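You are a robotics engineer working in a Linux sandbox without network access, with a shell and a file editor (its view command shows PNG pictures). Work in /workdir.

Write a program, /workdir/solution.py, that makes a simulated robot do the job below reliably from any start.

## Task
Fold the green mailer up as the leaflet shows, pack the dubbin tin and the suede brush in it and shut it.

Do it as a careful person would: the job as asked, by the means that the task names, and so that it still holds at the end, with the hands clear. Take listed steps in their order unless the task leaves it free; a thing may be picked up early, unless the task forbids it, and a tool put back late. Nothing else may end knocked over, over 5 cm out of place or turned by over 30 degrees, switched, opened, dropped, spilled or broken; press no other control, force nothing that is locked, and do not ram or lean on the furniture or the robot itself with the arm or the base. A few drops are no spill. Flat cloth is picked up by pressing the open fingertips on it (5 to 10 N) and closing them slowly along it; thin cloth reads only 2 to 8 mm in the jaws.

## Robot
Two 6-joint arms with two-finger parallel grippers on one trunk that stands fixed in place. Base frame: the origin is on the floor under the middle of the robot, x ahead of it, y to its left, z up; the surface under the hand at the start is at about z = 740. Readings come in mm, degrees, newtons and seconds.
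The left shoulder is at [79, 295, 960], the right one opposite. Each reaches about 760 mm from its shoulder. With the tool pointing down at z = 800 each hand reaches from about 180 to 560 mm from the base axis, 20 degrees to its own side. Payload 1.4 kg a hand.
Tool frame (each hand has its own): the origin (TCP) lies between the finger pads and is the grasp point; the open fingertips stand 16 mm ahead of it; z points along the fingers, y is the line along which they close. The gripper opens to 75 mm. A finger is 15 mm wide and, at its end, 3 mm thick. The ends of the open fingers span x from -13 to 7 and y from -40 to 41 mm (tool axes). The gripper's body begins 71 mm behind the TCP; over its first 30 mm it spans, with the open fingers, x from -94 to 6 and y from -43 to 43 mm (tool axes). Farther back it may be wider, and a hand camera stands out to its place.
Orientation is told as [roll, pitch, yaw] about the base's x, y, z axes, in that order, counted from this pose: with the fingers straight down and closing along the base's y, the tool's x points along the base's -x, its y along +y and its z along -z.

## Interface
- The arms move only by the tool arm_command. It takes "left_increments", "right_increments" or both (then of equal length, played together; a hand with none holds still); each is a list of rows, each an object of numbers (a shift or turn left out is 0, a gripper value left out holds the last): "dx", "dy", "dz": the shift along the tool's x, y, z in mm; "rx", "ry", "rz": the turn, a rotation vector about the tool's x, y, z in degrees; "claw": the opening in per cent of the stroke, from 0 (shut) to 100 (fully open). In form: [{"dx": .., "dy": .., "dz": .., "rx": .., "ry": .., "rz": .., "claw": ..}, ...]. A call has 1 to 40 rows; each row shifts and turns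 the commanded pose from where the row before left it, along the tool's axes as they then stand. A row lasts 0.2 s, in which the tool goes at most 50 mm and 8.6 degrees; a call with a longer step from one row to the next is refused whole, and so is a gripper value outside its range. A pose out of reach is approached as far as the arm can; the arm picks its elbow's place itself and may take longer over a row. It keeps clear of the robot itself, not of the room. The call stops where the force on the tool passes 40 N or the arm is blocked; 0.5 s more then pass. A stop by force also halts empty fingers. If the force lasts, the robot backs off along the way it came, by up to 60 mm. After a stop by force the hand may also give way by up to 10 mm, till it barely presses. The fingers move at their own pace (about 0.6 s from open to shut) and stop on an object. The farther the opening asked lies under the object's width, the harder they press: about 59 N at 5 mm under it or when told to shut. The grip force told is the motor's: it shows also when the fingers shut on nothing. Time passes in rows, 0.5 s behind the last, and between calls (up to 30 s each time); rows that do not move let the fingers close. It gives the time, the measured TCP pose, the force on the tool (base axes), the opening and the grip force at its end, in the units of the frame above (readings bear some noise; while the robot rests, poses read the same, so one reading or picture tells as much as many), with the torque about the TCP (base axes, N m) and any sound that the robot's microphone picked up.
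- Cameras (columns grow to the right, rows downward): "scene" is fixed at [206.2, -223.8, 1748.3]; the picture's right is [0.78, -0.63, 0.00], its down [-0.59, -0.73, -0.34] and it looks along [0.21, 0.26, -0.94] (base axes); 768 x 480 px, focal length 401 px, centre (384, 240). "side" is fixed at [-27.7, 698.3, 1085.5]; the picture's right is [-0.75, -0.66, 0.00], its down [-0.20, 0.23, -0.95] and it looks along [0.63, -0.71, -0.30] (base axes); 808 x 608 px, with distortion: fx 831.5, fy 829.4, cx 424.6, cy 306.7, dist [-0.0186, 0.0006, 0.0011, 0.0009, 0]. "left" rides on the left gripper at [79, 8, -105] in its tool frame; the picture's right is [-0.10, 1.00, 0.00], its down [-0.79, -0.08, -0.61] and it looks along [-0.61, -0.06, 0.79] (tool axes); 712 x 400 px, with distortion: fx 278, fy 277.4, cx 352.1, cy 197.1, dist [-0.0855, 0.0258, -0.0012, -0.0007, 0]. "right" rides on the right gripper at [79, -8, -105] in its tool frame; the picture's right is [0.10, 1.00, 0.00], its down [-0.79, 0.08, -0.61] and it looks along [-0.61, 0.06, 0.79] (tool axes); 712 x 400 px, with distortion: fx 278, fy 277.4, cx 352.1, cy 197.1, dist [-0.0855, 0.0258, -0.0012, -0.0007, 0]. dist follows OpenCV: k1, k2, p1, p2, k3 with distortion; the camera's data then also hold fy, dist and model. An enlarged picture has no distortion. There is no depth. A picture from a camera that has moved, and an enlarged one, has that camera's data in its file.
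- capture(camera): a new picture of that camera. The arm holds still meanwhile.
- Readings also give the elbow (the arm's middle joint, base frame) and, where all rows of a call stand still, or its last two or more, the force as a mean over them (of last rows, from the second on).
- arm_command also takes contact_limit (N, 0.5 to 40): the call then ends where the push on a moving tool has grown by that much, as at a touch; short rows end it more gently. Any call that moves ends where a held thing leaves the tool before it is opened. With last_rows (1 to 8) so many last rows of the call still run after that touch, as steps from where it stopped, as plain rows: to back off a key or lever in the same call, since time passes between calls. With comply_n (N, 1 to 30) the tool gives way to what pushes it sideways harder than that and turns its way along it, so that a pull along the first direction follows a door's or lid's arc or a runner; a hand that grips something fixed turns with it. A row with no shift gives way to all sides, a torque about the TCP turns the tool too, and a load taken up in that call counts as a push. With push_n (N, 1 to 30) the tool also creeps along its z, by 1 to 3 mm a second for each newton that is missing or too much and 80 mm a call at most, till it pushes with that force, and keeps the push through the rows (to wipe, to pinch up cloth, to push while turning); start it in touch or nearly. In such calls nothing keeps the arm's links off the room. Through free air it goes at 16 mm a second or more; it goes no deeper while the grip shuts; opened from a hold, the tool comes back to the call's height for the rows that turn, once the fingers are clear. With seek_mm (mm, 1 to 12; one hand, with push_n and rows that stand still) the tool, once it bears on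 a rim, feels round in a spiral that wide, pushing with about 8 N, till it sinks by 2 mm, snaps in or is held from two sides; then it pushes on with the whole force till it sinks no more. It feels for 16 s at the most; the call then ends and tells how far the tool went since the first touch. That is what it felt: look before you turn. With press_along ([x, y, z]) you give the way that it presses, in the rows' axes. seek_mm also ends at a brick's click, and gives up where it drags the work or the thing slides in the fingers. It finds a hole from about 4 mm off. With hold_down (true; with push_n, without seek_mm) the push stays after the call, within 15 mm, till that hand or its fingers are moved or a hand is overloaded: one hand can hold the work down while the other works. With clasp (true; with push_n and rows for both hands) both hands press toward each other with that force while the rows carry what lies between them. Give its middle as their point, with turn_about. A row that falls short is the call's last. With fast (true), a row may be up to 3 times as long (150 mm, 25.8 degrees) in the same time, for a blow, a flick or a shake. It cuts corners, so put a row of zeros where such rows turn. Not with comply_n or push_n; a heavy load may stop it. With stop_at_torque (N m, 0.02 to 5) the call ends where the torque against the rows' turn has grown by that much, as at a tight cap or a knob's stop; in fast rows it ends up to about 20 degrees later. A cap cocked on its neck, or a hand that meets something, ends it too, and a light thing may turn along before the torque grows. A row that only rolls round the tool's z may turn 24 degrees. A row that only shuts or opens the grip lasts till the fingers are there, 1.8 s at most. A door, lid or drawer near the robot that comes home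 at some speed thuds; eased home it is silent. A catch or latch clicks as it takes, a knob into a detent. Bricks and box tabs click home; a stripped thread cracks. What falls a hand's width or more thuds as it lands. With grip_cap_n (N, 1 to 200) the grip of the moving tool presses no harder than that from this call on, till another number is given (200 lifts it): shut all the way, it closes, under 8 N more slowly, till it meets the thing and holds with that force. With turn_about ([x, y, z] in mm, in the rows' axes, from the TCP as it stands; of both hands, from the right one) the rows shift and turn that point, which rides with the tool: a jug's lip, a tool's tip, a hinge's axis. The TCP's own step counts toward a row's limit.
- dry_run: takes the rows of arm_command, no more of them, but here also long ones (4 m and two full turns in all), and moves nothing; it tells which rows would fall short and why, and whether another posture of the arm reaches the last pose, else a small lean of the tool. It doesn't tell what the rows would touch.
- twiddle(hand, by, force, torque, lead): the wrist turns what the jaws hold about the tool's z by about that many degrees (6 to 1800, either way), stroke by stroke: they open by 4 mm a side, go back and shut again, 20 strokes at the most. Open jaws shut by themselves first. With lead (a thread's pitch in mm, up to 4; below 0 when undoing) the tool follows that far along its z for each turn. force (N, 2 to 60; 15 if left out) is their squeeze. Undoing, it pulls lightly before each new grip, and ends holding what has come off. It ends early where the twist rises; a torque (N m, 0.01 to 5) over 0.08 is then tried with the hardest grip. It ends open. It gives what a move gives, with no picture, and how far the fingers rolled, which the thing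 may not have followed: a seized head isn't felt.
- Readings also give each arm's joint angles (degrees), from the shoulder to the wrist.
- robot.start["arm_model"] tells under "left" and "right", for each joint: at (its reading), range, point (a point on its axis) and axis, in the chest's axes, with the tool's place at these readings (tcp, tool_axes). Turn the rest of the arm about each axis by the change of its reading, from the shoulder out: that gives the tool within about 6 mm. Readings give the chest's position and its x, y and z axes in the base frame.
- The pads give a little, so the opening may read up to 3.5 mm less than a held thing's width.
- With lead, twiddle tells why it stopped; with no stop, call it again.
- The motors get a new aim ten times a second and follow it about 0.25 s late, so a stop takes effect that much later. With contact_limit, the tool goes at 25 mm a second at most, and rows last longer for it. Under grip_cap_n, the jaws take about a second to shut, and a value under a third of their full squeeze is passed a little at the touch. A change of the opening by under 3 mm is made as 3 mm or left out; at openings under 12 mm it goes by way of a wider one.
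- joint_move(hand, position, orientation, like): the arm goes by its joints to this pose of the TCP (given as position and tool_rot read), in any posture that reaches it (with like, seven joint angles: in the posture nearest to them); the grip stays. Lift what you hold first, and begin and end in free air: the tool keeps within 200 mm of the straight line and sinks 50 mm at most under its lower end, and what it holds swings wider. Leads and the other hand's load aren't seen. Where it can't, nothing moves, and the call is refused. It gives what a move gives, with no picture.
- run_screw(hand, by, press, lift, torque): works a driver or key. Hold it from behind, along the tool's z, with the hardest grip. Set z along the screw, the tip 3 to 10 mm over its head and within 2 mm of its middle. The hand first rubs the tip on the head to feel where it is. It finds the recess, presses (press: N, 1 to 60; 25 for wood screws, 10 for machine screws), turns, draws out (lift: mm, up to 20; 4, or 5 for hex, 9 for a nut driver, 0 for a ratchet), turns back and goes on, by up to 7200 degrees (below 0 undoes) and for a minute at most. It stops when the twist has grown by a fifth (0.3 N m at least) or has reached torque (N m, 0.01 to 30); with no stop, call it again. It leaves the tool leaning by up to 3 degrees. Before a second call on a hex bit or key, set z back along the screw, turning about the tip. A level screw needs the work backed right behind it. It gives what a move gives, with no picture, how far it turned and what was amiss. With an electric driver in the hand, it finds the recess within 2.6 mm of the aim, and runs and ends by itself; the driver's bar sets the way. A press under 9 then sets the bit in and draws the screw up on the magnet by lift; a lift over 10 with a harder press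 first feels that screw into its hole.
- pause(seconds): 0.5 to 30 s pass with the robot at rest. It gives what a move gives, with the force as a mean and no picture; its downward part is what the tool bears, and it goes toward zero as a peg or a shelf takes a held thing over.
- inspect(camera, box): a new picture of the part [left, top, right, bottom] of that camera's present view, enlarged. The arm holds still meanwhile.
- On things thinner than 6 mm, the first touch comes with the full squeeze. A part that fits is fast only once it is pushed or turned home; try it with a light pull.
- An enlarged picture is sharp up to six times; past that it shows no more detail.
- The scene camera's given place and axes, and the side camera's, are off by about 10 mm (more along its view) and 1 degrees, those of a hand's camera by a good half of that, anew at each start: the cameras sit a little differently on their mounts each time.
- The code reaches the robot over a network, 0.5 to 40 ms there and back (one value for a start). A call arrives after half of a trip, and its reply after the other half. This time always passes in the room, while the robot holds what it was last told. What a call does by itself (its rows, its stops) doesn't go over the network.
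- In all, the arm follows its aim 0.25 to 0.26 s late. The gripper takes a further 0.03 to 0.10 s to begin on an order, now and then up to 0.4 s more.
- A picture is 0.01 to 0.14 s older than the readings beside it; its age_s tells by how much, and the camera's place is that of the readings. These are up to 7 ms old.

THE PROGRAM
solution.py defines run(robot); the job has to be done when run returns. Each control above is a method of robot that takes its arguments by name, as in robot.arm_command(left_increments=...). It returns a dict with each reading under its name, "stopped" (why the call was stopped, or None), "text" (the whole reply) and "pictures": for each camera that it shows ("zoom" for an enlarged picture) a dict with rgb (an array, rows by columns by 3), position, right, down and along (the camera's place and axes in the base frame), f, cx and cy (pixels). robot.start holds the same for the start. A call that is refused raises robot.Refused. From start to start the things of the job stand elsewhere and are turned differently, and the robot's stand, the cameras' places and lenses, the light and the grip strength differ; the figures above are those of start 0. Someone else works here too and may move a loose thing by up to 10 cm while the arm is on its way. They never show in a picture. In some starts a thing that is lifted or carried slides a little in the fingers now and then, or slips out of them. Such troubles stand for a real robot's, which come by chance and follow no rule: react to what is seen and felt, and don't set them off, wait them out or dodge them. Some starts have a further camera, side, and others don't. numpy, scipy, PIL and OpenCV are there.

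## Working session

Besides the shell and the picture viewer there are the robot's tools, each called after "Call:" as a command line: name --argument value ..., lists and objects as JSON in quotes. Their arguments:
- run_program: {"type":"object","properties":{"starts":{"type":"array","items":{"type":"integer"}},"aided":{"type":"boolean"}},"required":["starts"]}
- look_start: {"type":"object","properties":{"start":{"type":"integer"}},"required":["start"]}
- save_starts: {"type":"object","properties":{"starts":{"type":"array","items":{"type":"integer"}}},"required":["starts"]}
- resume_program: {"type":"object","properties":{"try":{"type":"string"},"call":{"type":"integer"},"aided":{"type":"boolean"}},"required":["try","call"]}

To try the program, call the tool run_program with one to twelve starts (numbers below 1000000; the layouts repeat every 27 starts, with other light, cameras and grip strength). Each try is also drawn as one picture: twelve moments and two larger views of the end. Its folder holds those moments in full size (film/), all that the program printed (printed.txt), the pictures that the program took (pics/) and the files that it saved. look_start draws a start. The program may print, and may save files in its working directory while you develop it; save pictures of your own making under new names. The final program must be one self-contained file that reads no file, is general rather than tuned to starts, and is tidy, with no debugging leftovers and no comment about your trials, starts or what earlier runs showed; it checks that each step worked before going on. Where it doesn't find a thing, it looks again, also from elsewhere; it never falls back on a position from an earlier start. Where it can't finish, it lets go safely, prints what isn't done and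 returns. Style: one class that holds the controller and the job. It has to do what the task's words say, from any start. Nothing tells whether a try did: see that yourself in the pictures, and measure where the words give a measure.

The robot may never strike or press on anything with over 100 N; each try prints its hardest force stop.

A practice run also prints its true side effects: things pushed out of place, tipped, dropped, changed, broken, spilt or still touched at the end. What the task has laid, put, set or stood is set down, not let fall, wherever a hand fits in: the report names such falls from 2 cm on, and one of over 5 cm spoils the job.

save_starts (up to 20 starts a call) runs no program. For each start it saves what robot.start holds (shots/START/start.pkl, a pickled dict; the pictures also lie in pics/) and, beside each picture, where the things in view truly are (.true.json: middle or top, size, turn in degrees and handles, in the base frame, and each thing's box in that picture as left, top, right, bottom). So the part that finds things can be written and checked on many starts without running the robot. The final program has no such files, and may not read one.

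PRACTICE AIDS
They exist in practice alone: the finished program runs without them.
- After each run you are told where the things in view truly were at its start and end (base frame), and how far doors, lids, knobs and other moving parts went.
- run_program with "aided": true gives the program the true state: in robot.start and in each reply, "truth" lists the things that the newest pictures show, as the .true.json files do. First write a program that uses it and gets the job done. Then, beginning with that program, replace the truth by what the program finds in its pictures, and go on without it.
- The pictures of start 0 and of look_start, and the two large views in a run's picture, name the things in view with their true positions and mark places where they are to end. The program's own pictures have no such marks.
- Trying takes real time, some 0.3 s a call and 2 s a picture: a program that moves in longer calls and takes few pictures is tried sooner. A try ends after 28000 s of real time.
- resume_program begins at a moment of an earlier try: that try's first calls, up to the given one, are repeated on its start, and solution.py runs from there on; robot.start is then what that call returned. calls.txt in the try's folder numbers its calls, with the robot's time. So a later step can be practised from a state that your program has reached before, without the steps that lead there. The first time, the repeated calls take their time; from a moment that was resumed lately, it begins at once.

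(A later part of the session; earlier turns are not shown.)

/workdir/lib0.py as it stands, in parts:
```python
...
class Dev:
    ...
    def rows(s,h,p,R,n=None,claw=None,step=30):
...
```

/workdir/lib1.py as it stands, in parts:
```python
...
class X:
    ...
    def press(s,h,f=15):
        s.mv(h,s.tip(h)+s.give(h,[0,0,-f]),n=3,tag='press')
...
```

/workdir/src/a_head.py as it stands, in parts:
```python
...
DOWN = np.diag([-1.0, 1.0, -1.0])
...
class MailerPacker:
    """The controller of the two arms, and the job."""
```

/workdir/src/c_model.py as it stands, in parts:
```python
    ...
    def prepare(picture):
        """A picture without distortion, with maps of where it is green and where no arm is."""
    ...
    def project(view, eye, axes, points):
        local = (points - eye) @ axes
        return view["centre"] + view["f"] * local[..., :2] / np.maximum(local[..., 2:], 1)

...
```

```bash
cd /workdir && cat model.py | cut -c1-260; cat tile.py; cat show.sh; cat build.py
```

```text
"""offline kinematics, geometry and viewer"""
import numpy as np, pickle, cv2
from scipy.spatial import ConvexHull
from lib0 import *
def mir(p): return [(-x,y) for x,y in p][::-1]
def flip(p): return [(x,-y) for x,y in p][::-1]
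EAR=[(84.8,56.5),(129.6,56.5),(133.4,60.5),(133.4,83.4),(108.7,97.7),(84.8,99)]
WING=[(76.8,105.3),(84,106.6),(89,109.5),(97,116.2),(106,128.5),(116.6,148.3),(116.6,185.1),(76.8,199.5)]
def rect(x0,x1,y0,y1): return [(x0,y0),(x1,y0),(x1,y1),(x0,y1)]
TK=[(72.3,206.1),(72.3,228),(70.7,235),(66.2,242),(59,247),(51,248.5)]
P={'base':(None,None,None,rect(-88.2,88.2,-53.5,53.5)),
 'F':('base',(0,-53.5),(-1,0),rect(-84.8,84.8,-101,-53.5)),
 'B':('base',(0,53.5),(1,0),rect(-84.8,84.8,53.5,102.6)),
 'lid':('B',(0,102.6),(1,0),rect(-76.8,76.8,102.6,206.1)),
 'tuck':('lid',(0,206.1),(1,0),TK+mir(TK))}
for s,l,m in((1,'r',lambda p:p),(-1,'l',mir)):
    L=l.upper(); ax=(0,-s)
    P[l+'fe']=('F',(s*84.8,0),ax,m(flip(EAR))); P[l+'be']=('B',(s*84.8,0),ax,m(EAR))
    P[L+'O']=('base',(s*88.2,0),ax,m(rect(88.2,137.3,-54,54)))
    P[L+'T']=(L+'O',(s*137.3,0),ax,m(rect(137.3,144,-50.2,50.2)))
    P[L+'I']=(L+'T',(s*144,0),ax,m([(144,-49.7),(189.8,-47),(189.8,47),(144,49.7)]))
    P[l+'w']=('lid',(s*76.8,0),ax,m(WING))
def fk_panels(A):
    T={'base':(np.eye(3),np.zeros(3))}
    for k,(par,pv,ax,poly) in P.items():
        if par is None: continue
        R=Rot.from_rotvec(np.array([*ax,0.])*A.get(k,0),degrees=True).as_matrix(); c=np.array([*pv,1.5])
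        Rp,tp=T[par]; T[k]=(Rp@R,Rp@(c-R@c)+tp)
    return T
def onpanel(A,k,x,y,z=1.5):
    R,t=fk_panels(A)[k]; return R@np.array([x,y,z],float)+t
def mailer_parts(A,Mc,MR):
    out={}
    for k,(R,t) in fk_panels(A).items():
        v=np.array([(x,y,z) for x,y in P[k][3] for z in(0,3)],float)
        out[k]=(v@R.T+t)@MR.T+Mc
    return out
def box(x0,x1,y0,y1,z0,z1): return np.array([(x,y,z) for x in(x0,x1) for y in(y0,y1) for z in(z0,z1)],float)
def cyl(a,b,r,n=10):
    a=np.array(a,float);b=np.array(b,float);F=frame(b-a,[.31,.52,.8]);t=np.arange(n)*2*np.pi/n
    c=r*(np.cos(t)[:,None]*F[:,0]+np.sin(t)[:,None]*F[:,1]); return np.vstack([a+c,b+c])
# finger cross-sections: z, xmin, xmax, thickness
FS=[(16,-7,5,2.6),(-8,-29,6,7),(-34,-54,6,17),(-50,-92,6,23),(-60,-94,6,23)]
def gripper_parts(op,hand):
    o={}
    for s in(1,-1):
        for i in range(len(FS)-1):
            o[f'f{"+" if s>0 else "-"}{i}']=np.array([(x,s*(op/2+y),z) for z,x0,x1,t in FS[i:i+2] for x in(x0,x1) for y in(0,t)],float)
    o['body']=box(-94,6,-41,41,-86,-60)
    o['motor']=cyl((-44,0,-86),(-44,0,-200),30); o['plug']=box(-94,-72,-20,20,-112,-86)
    cy=8 if hand=='left' else -8
    Rc=np.array([[-.1,1,0],[-.79,-.08,-.61],[-.61,-.06,.79]])
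    o['cam']=box(-13,13,-13,13,-26,0)@Rc+[79,cy,-105]
    o['stalk']=cyl((-20,0,-122),(82,cy,-116),6,4)
    return o
AM=pickle.load(open('/workdir/shots/0/start.pkl','rb'))['arm_model']
def fk(hand,q):
    m=AM[hand]; R=np.eye(3); t=np.array([0,0,960.]); Ts=[]
    for i in range(7):
        if i!=2:
            r=Rot.from_rotvec(unit(m['axis'][i])*(q[i]-m['at'][i]),degrees=True).as_matrix(); c=np.array(m['point'][i])
            t=R@(c-r@c)+t; R=R@r
        Ts.append((R,t))
    return R@m['tcp']+t,R@np.array(m['tool_axes']).T,Ts
J=[0,1,3,4,5,6]
def ik(hand,p,Rt,q0=None):
    m=AM[hand]; q=np.array(m['at'] if q0 is None else q0,float); lo,hi=np.array(m['range']).T; lo[3]=20
    for it in range(150):
        pp,R,Ts=fk(hand,q)
        e=np.r_[p-pp,150*Rot.from_matrix(Rt@R.T).as_rotvec()]
        if np.linalg.norm(e)<.3: break
        Jm=np.zeros((6,6))
        for k,i in enumerate(J):
            a=Ts[i][0]@m['axis'][i]; c=Ts[i][0]@m['point'][i]+Ts[i][1]
            Jm[:,k]=np.r_[np.cross(a,pp-c),150*a]
        dq=np.degrees(np.linalg.solve(Jm.T@Jm+25*np.eye(6),Jm.T@e)); dq*=min(1,15/max(abs(dq).max(),1e-9))
        q[J]+=dq; q=np.clip(q,lo,hi)
    return q,np.linalg.norm(e)
def arm_parts(hand,p,R,op,q0=None):
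    q,e=ik(hand,p,R,q0); m=AM[hand]; _,_,Ts=fk(hand,q)
    c=[Ts[i][0]@m['point'][i]+Ts[i][1] for i in range(7)]; a=[Ts[i][0]@m['axis'][i] for i in range(7)]
    o={k:v@R.T+p for k,v in gripper_parts(op,hand).items()}
    up=unit(np.cross(c[4]-c[3],a[3]))
    o['upper']=cyl(c[1],c[3],38); o['fore']=cyl(c[3]+up*50*np.sign(up[2]),c[4],36); o['wp']=cyl(c[4]-a[4]*38,c[4]+a[4]*38,36)
    w=c[5]-a[5]*((c[5]-c[4])@a[5]); dr=unit(c[5]-w)
    o['wy']=cyl(w+dr*25,w+dr*85,32); o['wl']=cyl(c[4]+dr*20,w+dr*45,30)
    return o,q,e
def dist(A,B,it=40):
    "distance of two convex point sets (Gilbert); 0 if they overlap"
    v=A.mean(0)-B.mean(0)
    for _ in range(it):
        w=A[np.argmin(A@v)]-B[np.argmax(B@v)]; dv=v-w; n=dv@dv
        if n<1e-9 or v@dv<.05*np.linalg.norm(v): break
        v=v-dv*min(1,v@dv/n)
        if v@v<.01: return 0.
    u=unit(v); return max(0,(A@u).min()-(B@u).max(),np.linalg.norm(v)-1.5)
def nearest(a,b,lim=60,skip=()):
    out=[]
    for k,A in a.items():
        ra=np.linalg.norm(A-A.mean(0),axis=1).max()
        for l,B in b.items():
            if l in skip or k in skip: continue
            if np.linalg.norm(A.mean(0)-B.mean(0))-ra-np.linalg.norm(B-B.mean(0),axis=1).max()>lim: continue
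            out.append((round(float(dist(A,B))),k,l))
    return sorted(o for o in out if o[0]<lim)
def render(parts,eye,at,f=900,size=(500,400),up=(0,0,1)):
    eye=np.array(eye,float); z=unit(np.array(at)-eye); x=unit(np.cross(z,up)); y=np.cross(z,x)
    W,H=size; im=np.full((H,W,3),235,np.uint8); zb=np.zeros((H,W)); U,V=np.meshgrid(np.arange(W),np.arange(H))
    for v,col in parts:
        c=(v-eye)@np.stack([x,y,z],1)
        if c[:,2].min()<20: continue
        uv=c[:,:2]/c[:,2:]*f+[W/2,H/2]; h=ConvexHull(c)
        for s,eq in zip(h.simplices,h.equations):
            if eq[3]<=0: continue
            m=np.zeros((H,W),np.uint8); cv2.fillConvexPoly(m,np.round(uv[s]*8).astype(np.int32),1,shift=3); m=m>0
            iz=-(eq[0]*(U[m]-W/2)/f+eq[1]*(V[m]-H/2)/f+eq[2])/eq[3]; iz=np.clip(iz,1/c[s,2].max(),1/c[s,2].min())
            ok=iz>zb[m]; yy,xx=V[m][ok],U[m][ok]; zb[yy,xx]=iz[ok]
            im[yy,xx]=np.array(col)*(.55+.45*abs(eq[:3]@unit([.4,.7,.6])))
    return im
class Scene:
    def __init__(s,xc=420,yc=0,yaw=-90): s.Mc=np.array([xc,yc,740.]); s.MR=Rz(yaw); s.ims=[]
    def check(s,tag,A,show=False,**H):
        mp=mailer_parts(A,s.Mc,s.MR); arms={}; txt=tag
        for h,(p,R,op,*pt) in H.items():
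            Rw=s.MR@R; arms[h],q,e=arm_parts(h,s.Mc+s.MR@np.array(p,float)-Rw@(pt[0] if pt else TIP),Rw,op)
            low=min((v[:,2].min()-740,k) for k,v in arms[h].items() if k[:2] not in('f+','f-'))
            seen=set(); nn=[]
            for d_,a,b in nearest(arms[h],mp,15):
                if (a[:2],b) not in seen: seen.add((a[:2],b)); nn.append(f'{a}/{b}:{d_}')
            txt+=f"\n  {h[0]} q={np.round(q[J]).astype(int)} {'UNREACH %.0f'%e if e>1 else ''} low={low[0]:.0f}{low[1]} "+' '.join(nn)
            bm=nearest(arms[h],{'beam':box(-60,130,-480,480,850,900)},30,('upper',))
            if bm: txt+=f' BEAM{bm[0]}'
        if len(arms)==2: txt+=f"\n  LR {nearest(arms['left'],arms['right'])[:2]}"
        print(txt)
        if show:
            parts=[(v,(60,170,90)) for v in mp.values()]+[(v,(220,130,130) if h=='left' else (130,150,230)) for h in arms for v in arms[h].values()]
            c=s.Mc+[0,0,70]
            im=np.hstack([render(parts,c+e,c,1500,(420,330),up) for e,up in(([-1300,0,350],(0,0,1)),([0,-1300,250],(0,0,1)),([0,0,1500],(1,0,0)))])
            cv2.putText(im,tag,(5,18),0,.6,(0,0,0),2); s.ims.append(im); cv2.imwrite('/workdir/v/m.png',np.vstack(s.ims)[...,::-1])
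def lean(az,tilt,cam=-90):
    a=np.radians(az)
    return Rot.from_rotvec(np.array([-np.sin(a),np.cos(a),0])*tilt,degrees=True).as_matrix()@Rz(cam-180)@R0
def fpt(R,op,t): return np.array([0,np.sign(R[:,1]@np.array(t,float))*op/2,16.])
def turn(v): return Rot.from_rotvec(v,degrees=True).as_matrix()
def wl(s,out,back=22): return turn([0,s*out,0])@lean(-90,back,-90)
import sys
from PIL import Image
# tile.py out cols width files...
out,cols,w=sys.argv[1],int(sys.argv[2]),int(sys.argv[3]); fs=sys.argv[4:]
ims=[Image.open(f).convert('RGB') for f in fs]
ims=[i.resize((w,int(i.height*w/i.width)),Image.LANCZOS) for i in ims]
h=max(i.height for i in ims); rows=(len(ims)+cols-1)//cols
W=Image.new('RGB',(w*cols,h*rows))
for k,i in enumerate(ims): W.paste(i,((k%cols)*w,(k//cols)*h))
W.save(out)
R=$(ls -d runs/* | tail -1); echo $R; grep -v '^$' $R/printed.txt | sed 's/stopped in row.*asked;*/TOUCH/; s/ \[\]$//; s/\.0\b//g' | sed -E "s/ other -?[0-9] -?[0-9] (1[4-9]|2[0-9])$//" | grep -v "^resync\|^give\|jaws.*| *$" | cut -c1-${1:-200}
rm -f v/a.png; ls $R/a*.png >/dev/null 2>&1 && python3 tile.py v/a.png ${2:-2} ${3:-600} $(ls $R/a*.png | sort -V)
import sys,pickle,glob
src=open('lib1.py').read()+open(sys.argv[1]).read()
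if len(sys.argv)>2:
    r=glob.glob(f'runs/{sys.argv[2]}*')[0]; t=float(sys.argv[3]); L=pickle.load(open(r+'/state.pkl','rb'))
    src+=f'STATE={ {t:L[t]} }\n'
    print(r[5:],[l.split()[0] for l in open(r+'/calls.txt') if len(l.split())>1 and l.split()[1]==str(t)])
open('solution.py','w').write(src)
```

```bash
cd /workdir && python3 tile.py v/a.png 4 480 $(for i in 0 2 5 7 9 11 17 20 21 23 24 26; do echo shots/$i/pics/000_scene.png; done); ls shots/0 shots/0/pics; python3 -c "
import json
print(json.dumps(json.load(open('shots/0/pics/000_scene.true.json')))[:2500])"
```

```text
shots/0:
pics
start.pkl

shots/0/pics:
000_left.json
000_left.png
000_left.true.json
000_right.json
000_right.png
000_right.true.json
000_scene.json
000_scene.png
000_scene.true.json
000_side.json
000_side.png
000_side.true.json
{"time_s": 0.0, "things": [{"name": "green mailer", "centre": [410.0, 142.0, 741.0], "size": [176.0, 107.0, 3.0], "yaw": -117.0, "tilt": 0, "foot_top_z": [740.0, 743.0], "box": [341, 189, 392, 255]}, {"name": "dubbin tin", "centre": [665.0, 304.0, 750.0], "size": [54.0, 54.0, 20.0], "yaw": 159.0, "tilt": 0, "foot_top_z": [740.0, 760.0], "box": [392, 120, 410, 139]}, {"name": "green mailer inside", "top": [414.0, 140.0, 743.0], "size": [132.0, 80.0], "yaw": -117.0}, {"name": "suede brush", "centre": [561.0, -125.0, 752.0], "size": [95.0, 34.0, 24.0], "yaw": 64.0, "tilt": 0, "foot_top_z": [740.0, 764.0], "box": [463, 241, 486, 278]}, {"name": "green mailer front wall", "centre": [341.0, 178.0, 741.0], "moves": "turns", "axis": [0.46, 0.89, 0.0], "pivot": [363.0, 167.0, 741.0], "now": 0.0, "shut_open": [90.0, 0.0], "box": [324, 197, 352, 258]}, {"name": "green mailer left front ear", "centre": [392.0, 273.0, 741.0], "handles": [[403.0, 288.0, 741.0]], "moves": "turns", "axis":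 [0.89, -0.46, 0.0], "pivot": [379.0, 254.0, 741.0], "now": -0.0, "shut_open": [90.0, 0.0], "box": [325, 187, 340, 200]}, {"name": "boot stud", "centre": [508.0, -500.0, 870.0], "size": [16.0, 18.0, 25.0], "yaw": -90.0, "tilt": 0, "foot_top_z": [857.0, 882.0]}, {"name": "green mailer left outer wall", "centre": [462.0, 243.0, 741.0], "moves": "turns", "axis": [0.89, -0.46, 0.0], "pivot": [451.0, 221.0, 741.0], "now": -0.0, "shut_open": [90.0, 0.0], "box": [339, 173, 379, 196]}, {"name": "green mailer right front ear", "centre": [293.0, 81.0, 741.0], "handles": [[288.0, 63.0, 741.0]], "moves": "turns", "axis": [-0.89, 0.46, 0.0], "pivot": [302.0, 103.0, 741.0], "now": -0.0, "shut_open": [90.0, 0.0], "box": [335, 254, 354, 274]}, {"name": "green mailer left wall top", "centre": [475.0, 267.0, 741.0], "moves": "turns", "axis": [0.89, -0.46, 0.0], "pivot": [473.0, 264.0, 741.0], "now": 0.0, "shut_open": [90.0, 0.0], "box": [350, 172, 375, 178]}, {"name": "scrap tray", "centre": [460.0, -365.0, 752.0], "size": [110.0, 85.0, 24.0], "yaw": -90.0, "tilt": 0, "foot_top_z": [740.0, 764.0], "box": [484, 332, 541, 383]}, {"name": "green mailer left inner wall", "centre": [487.0, 292.0, 741.0], "handles": [[495.0, 306.0, 741.0]], "moves": "turns", "axis": [0.89, -0.46, 0.0], "pivot": [476.0, 270.0, 741.0], "now": 0.0, "shut_open": [90.0, 0.0], "box": [354, 158, 374, 175]}, {"name": "green mailer right outer wall", "centre": [359.0, 42.0, 741.0], "moves": "turns", "axis": [-0.89, 0.46, 0.0], "pivot": 
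```

View /workdir/v/a.png

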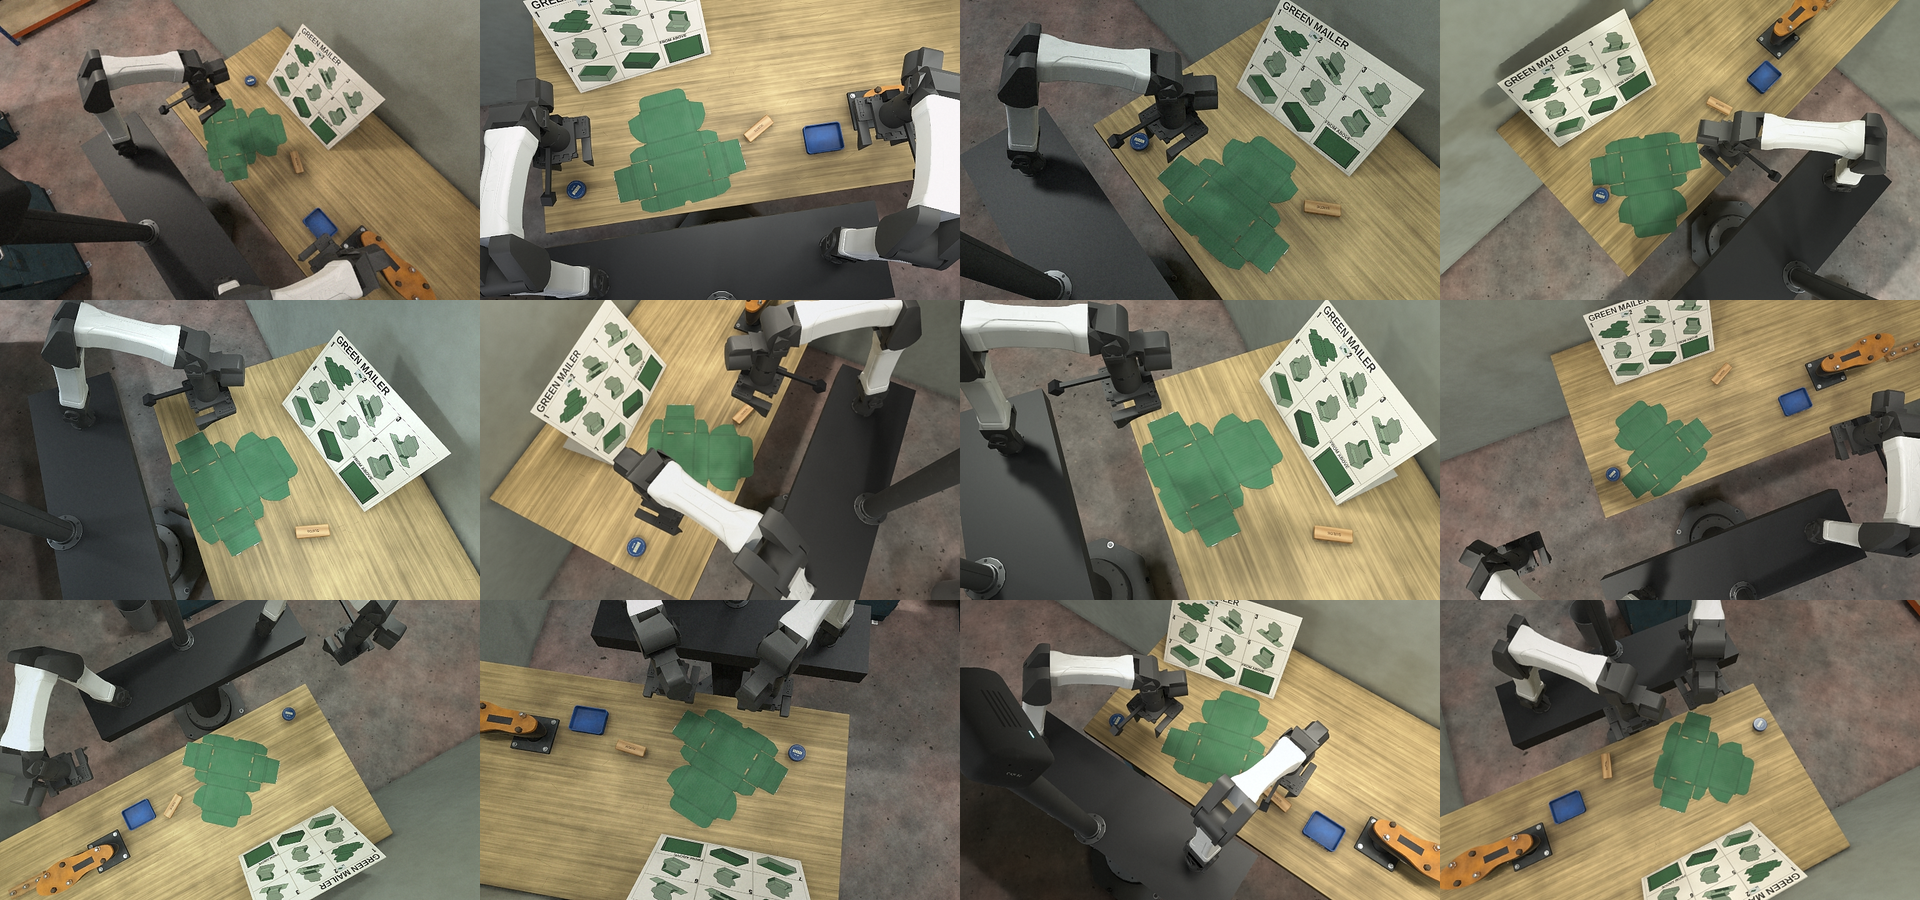

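```bash
cd /workdir && cat > t3.py <<'E'
import pickle,json,numpy as np,cv2
exec(open('src/a_head.py').read()+open('src/c_model.py').read())
ims=[]
for s in (0,5,9,26):
    st=pickle.load(open(f'shots/{s}/start.pkl','rb'))
    for h in ('left','right'):
        p=st['pictures'][h]; v=MailerPacker.prepare(p)
        R=Rotation.from_euler('xyz',st[h+'_tool_rot'],degrees=True).as_matrix()@DOWN; t=np.array(st[h+'_position'])
        if s==0: print(R.T@(v['eye']-t),(R.T@v['axes']).T.round(3).tolist())
        im=cv2.resize(v['colour'].astype(np.uint8),None,fx=2,fy=2,interpolation=cv2.INTER_CUBIC)
        for y in (-37.5,37.5,-40.5,40.5):
            for x in(-7,5):
                q=MailerPacker.project(v,v['eye'],v['axes'],t+R@[x,y,16]); cv2.circle(im,tuple(int(a*2+.5) for a in q),1,(255,0,0),-1)
        ims.append(im[330:630,470:950])
cv2.imwrite('v/a.png',np.vstack([np.hstack(ims[:4]),np.hstack(ims[4:])])[...,::-1])
for s in range(27):
    T={}
    for c in ('scene','left','right','side'):
        try: T.update({t['name']:t for t in json.load(open(f'shots/{s}/pics/000_{c}.true.json'))['things']})
        except: pass
    st=pickle.load(open(f'shots/{s}/start.pkl','rb'))
    f=lambda n,y=1:(' '.join('%4d'%a for a in T[n]['centre'][:2]+[T[n]['yaw']][:y]) if n in T else '-')
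    tr=T.get('scrap tray',{'centre':[160,-830]})['centre']
    print('%2d M'%s,f('green mailer'),'| T',f('dubbin tin',0),'| B',f('suede brush'),'| e %d end %d'%(tr[0]-160,tr[1]+830),'| cam',np.round(st['pictures']['scene']['position']).astype(int),int(st['pictures']['scene']['f']),st['pictures']['scene']['rgb'].shape[1])
print([k for k in T if 'mailer' not in k])
E
python3 t3.py
```

```text
[  79.22939406    8.10621712 -104.32800372] [[-0.097, 0.995, -0.001], [-0.787, -0.077, -0.612], [-0.609, -0.059, 0.791]]
[  78.93703127   -7.42981978 -105.40603812] [[0.098, 0.995, -0.0], [-0.786, 0.077, -0.613], [-0.61, 0.06, 0.79]]
 0 M  410  142 -117 | T  665  304 | B  561 -125   64 | e 300 end 465 | cam [ 206 -224 1748] 401 768
 1 M  440   87 -177 | T  496  318 | B  582 -161  -90 | e 250 end 415 | cam [  46  370 2108] 659 768
 2 M  326   71  -83 | T  312  375 | B  415 -179  -58 | e 200 end 465 | cam [ 200  -29 1790] 558 768
 3 M  409  -19  -72 | T  561  219 | B  511 -292   37 | e 300 end 365 | cam [ 210  176 1813] 659 768
 4 M  490  136  170 | T  405  355 | B  610 -246   65 | e 300 end 465 | cam [ 116  121 2165] 641 768
 5 M  386  -54  -80 | T  326  242 | B  597 -214  134 | e 250 end 365 | cam [ 139 -285 1774] 659 768
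 6 M  378  -49  -82 | T  581  160 | B  308 -274   98 | e 0 end 0 | cam [  48  483 2084] 659 768
 7 M  534   79   55 | T  557  266 | B  499 -259   17 | e 0 end 0 | cam [ 339  149 1806] 482 768
 8 M  512   58  162 | T  473  245 | B  463 -315   24 | e 0 end 0 | cam [ 254 -131 1738] 599 768
 9 M  351    6  -82 | T  469  288 | B  564 -205  164 | e 250 end 365 | cam [ 312 -300 1767] 582 768
10 M  419   41  -50 | T  478  305 | B  341 -263 -125 | e 0 end 0 | cam [ 183  160 1781] 440 768
11 M  534   54  115 | T  502  359 | B  398 -181 -105 | e 0 end 0 | cam [ 241  341 1700] 508 768
12 M  414  -31  -26 | T  442  298 | B  374 -230   81 | e 0 end 0 | cam [ 331 -298 1729] 548 768
13 M  435   10  -22 | T  471  350 | B  552 -140   55 | e 300 end 465 | cam [ 203  277 1787] 557 768
14 M  458 -176  146 | T  502   88 | B  588 -410  -96 | e 300 end 265 | cam [ 207   25 1850] 447 768
15 M  433  -43 -120 | T  546  235 | B  588 -262   76 | e 300 end 365 | cam [ 134   75 2203] 659 768
16 M  426  -37 -123 | T  502  208 | B  398 -275  -14 | e 250 end 365 | cam [ 509   87 1833] 613 768
17 M  461  112  -84 | T  424  363 | B  735 -163  153 | e 350 end 415 | cam [ 359 -254 1776] 659 768
18 M  408  117  176 | T  359  303 | B  345 -264  162 | e 0 end 0 | cam [  91   26 1713] 659 768
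19 M  471  -83  -62 | T  547  172 | B  557 -362   46 | e 250 end 265 | cam [ 120 -172 1809] 659 768
20 M  483   79  -71 | T  496  295 | B  718 -239  -62 | e 350 end 365 | cam [ 359   60 1910] 484 768
21 M  450  -53 -130 | T  385  248 | B  494 -333  -58 | e 300 end 365 | cam [ 553  -61 1866] 449 768
22 M  520 -183   61 | T  460  161 | B  380 -391 -115 | e 250 end 265 | cam [ 282  -19 1806] 602 768
23 M  437   53 -113 | T  413  266 | B  481 -257  -98 | e 0 end 0 | cam [ 692   65 1717] 500 768
24 M  382 -163  -75 | T  288  195 | B  364 -394  -99 | e 200 end 265 | cam [ -32 -373 2028] 659 768
25 M  389 -166  -31 | T  628  278 | B  340 -330 -101 | e 0 end 0 | cam [  94 -111 1704] 521 768
26 M  428   93  -41 | T  424  408 | B  330 -187  165 | e 0 end 0 | cam [ 644  -38 1762] 432 768
['dubbin tin', 'suede brush']
```

View /workdir/v/a.png

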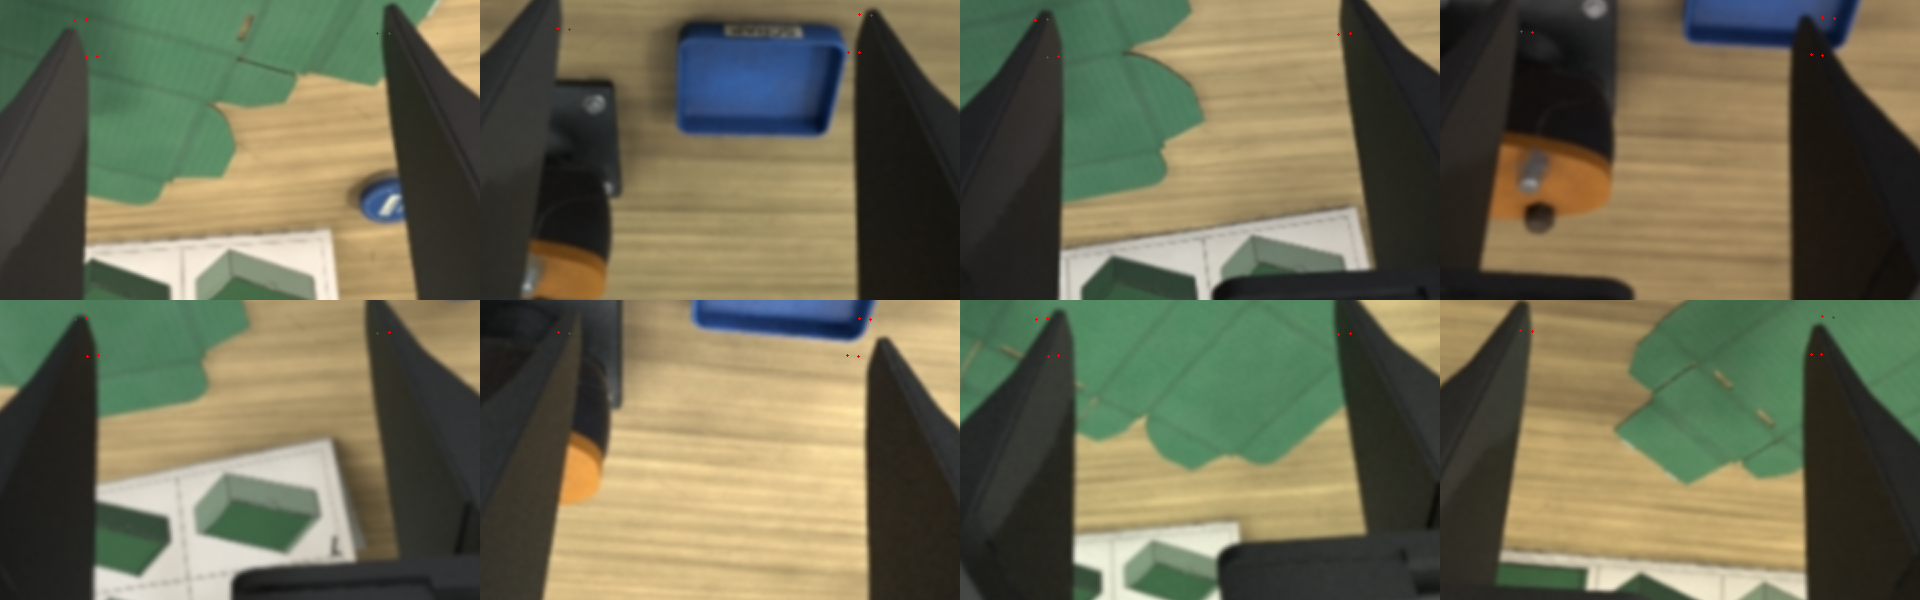

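```bash
cd /workdir
cat > t4.py <<'E'
import pickle,json,numpy as np,cv2
exec(open('src/a_head.py').read()+open('src/c_model.py').read())
M=MailerPacker; rows=[]
for s in (0,5,11,17,26,33):
    st=pickle.load(open(f'shots/{s}/start.pkl','rb')); v=M.prepare(st['pictures']['scene'])
    X,Y=np.meshgrid(np.arange(900,100,-4.),np.arange(600,-700,-4.),indexing='ij')
    px=M.project(v,v['eye'],v['axes'],np.stack([X,Y,X*0+740],-1)).astype(np.float32)
    c=cv2.remap(v['colour'],px,None,cv2.INTER_LINEAR); r,g,b=c.transpose(2,0,1); S=r+g+b+30
    f=lambda a,lo,hi:np.repeat(np.clip((a-lo)/(hi-lo),0,1)[...,None]*255,3,2)
    rows.append(np.hstack([c,f((r-g)/S,0,.14),f((g-b)/S,0,.2),f((r-g)/(np.abs(r-b)+10),0,.8)]))
    T={t['name']:t for t in json.load(open(f'shots/{s}/pics/000_scene.true.json'))['things']}
    print(s,'wood',np.median(c[80:130,220:260].reshape(-1,3),0).round(),[(n,v['colour'][(T[n]['box'][1]+T[n]['box'][3])//2+2,(T[n]['box'][0]+T[n]['box'][2])//2+2].round().tolist()) for n in ('dubbin tin','suede brush','green mailer') if n in T])
cv2.imwrite('v/a.png',np.vstack(rows).astype(np.uint8)[...,::-1])
E
python3 t4.py; ls runs/055_start1 runs/055_start1/pics | head -40
```

```text
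0 wood [127. 106.  84.] [('dubbin tin', [56.0, 77.0, 109.0]), ('suede brush', [123.0, 93.0, 61.0]), ('green mailer', [63.0, 99.0, 70.0])]
5 wood [154. 141. 100.] [('dubbin tin', [38.0, 57.0, 84.0]), ('suede brush', [167.0, 143.0, 101.0]), ('green mailer', [63.0, 104.0, 76.0])]
11 wood [69. 67. 61.] [('dubbin tin', [151.0, 162.0, 160.0]), ('suede brush', [219.0, 177.0, 125.0]), ('green mailer', [79.0, 123.0, 85.0])]
runs/055_start1:
a0.pkl
a0.png
a1.pkl
a1.png
a2.pkl
a2.png
a3.pkl
a3.png
a4.pkl
a4.png
a5.pkl
a5.png
a6.pkl
a6.png
a7.pkl
a7.png
a8.pkl
a8.png
a9.pkl
a9.png
calls.txt
film
film.png
pics
printed.txt
solution.py
state.pkl

runs/055_start1/pics:
365_scene.json
365_scene.png
377_right.json
377_right.png
383_right.json
383_right.png
399_left.json
399_left.png
405_left.json
405_left.pngTraceback (most recent call last):
  File "/workdir/t4.py", line 12, in <module>
    print(s,'wood',np.median(c[80:130,220:260].reshape(-1,3),0).round(),[(n,v['colour'][(T[n]['box'][1]+T[n]['box'][3])//2+2,(T[n]['box'][0]+T[n]['box'][2])//2+2].round().tolist()) for n in ('dubbin tin','suede brush','green mailer') if n in T])
                                                                                         ~~~~^^^^^^^
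KeyError: 'box'
```

View /workdir/v/a.png

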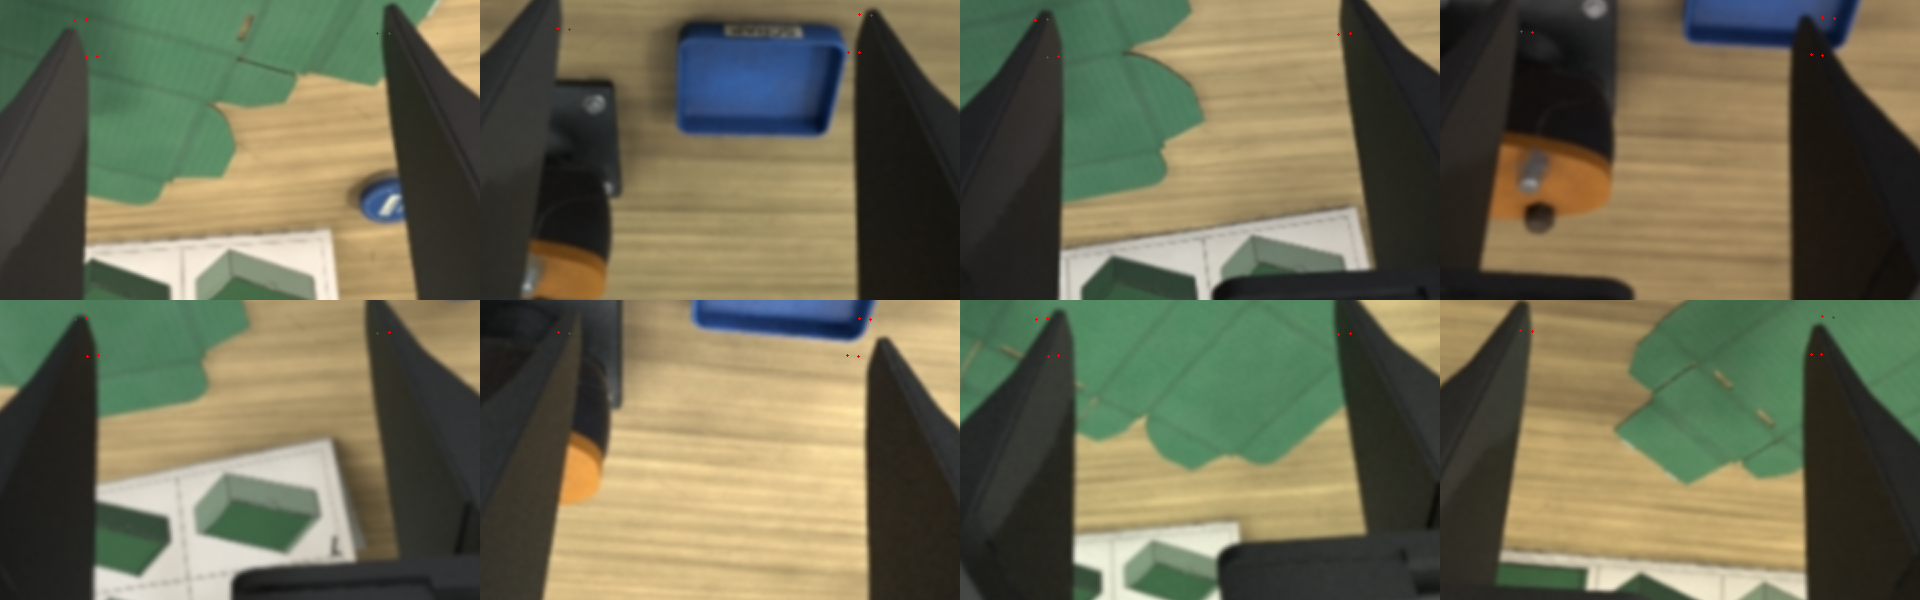

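```bash
cd /workdir && sed -i '/print(s,/d' t4.py && python3 t4.py && python3 tile.py v/b.png 2 700 runs/055_start1/pics/377_right.png runs/055_start1/pics/405_left.png
```

```text
(no output)
```

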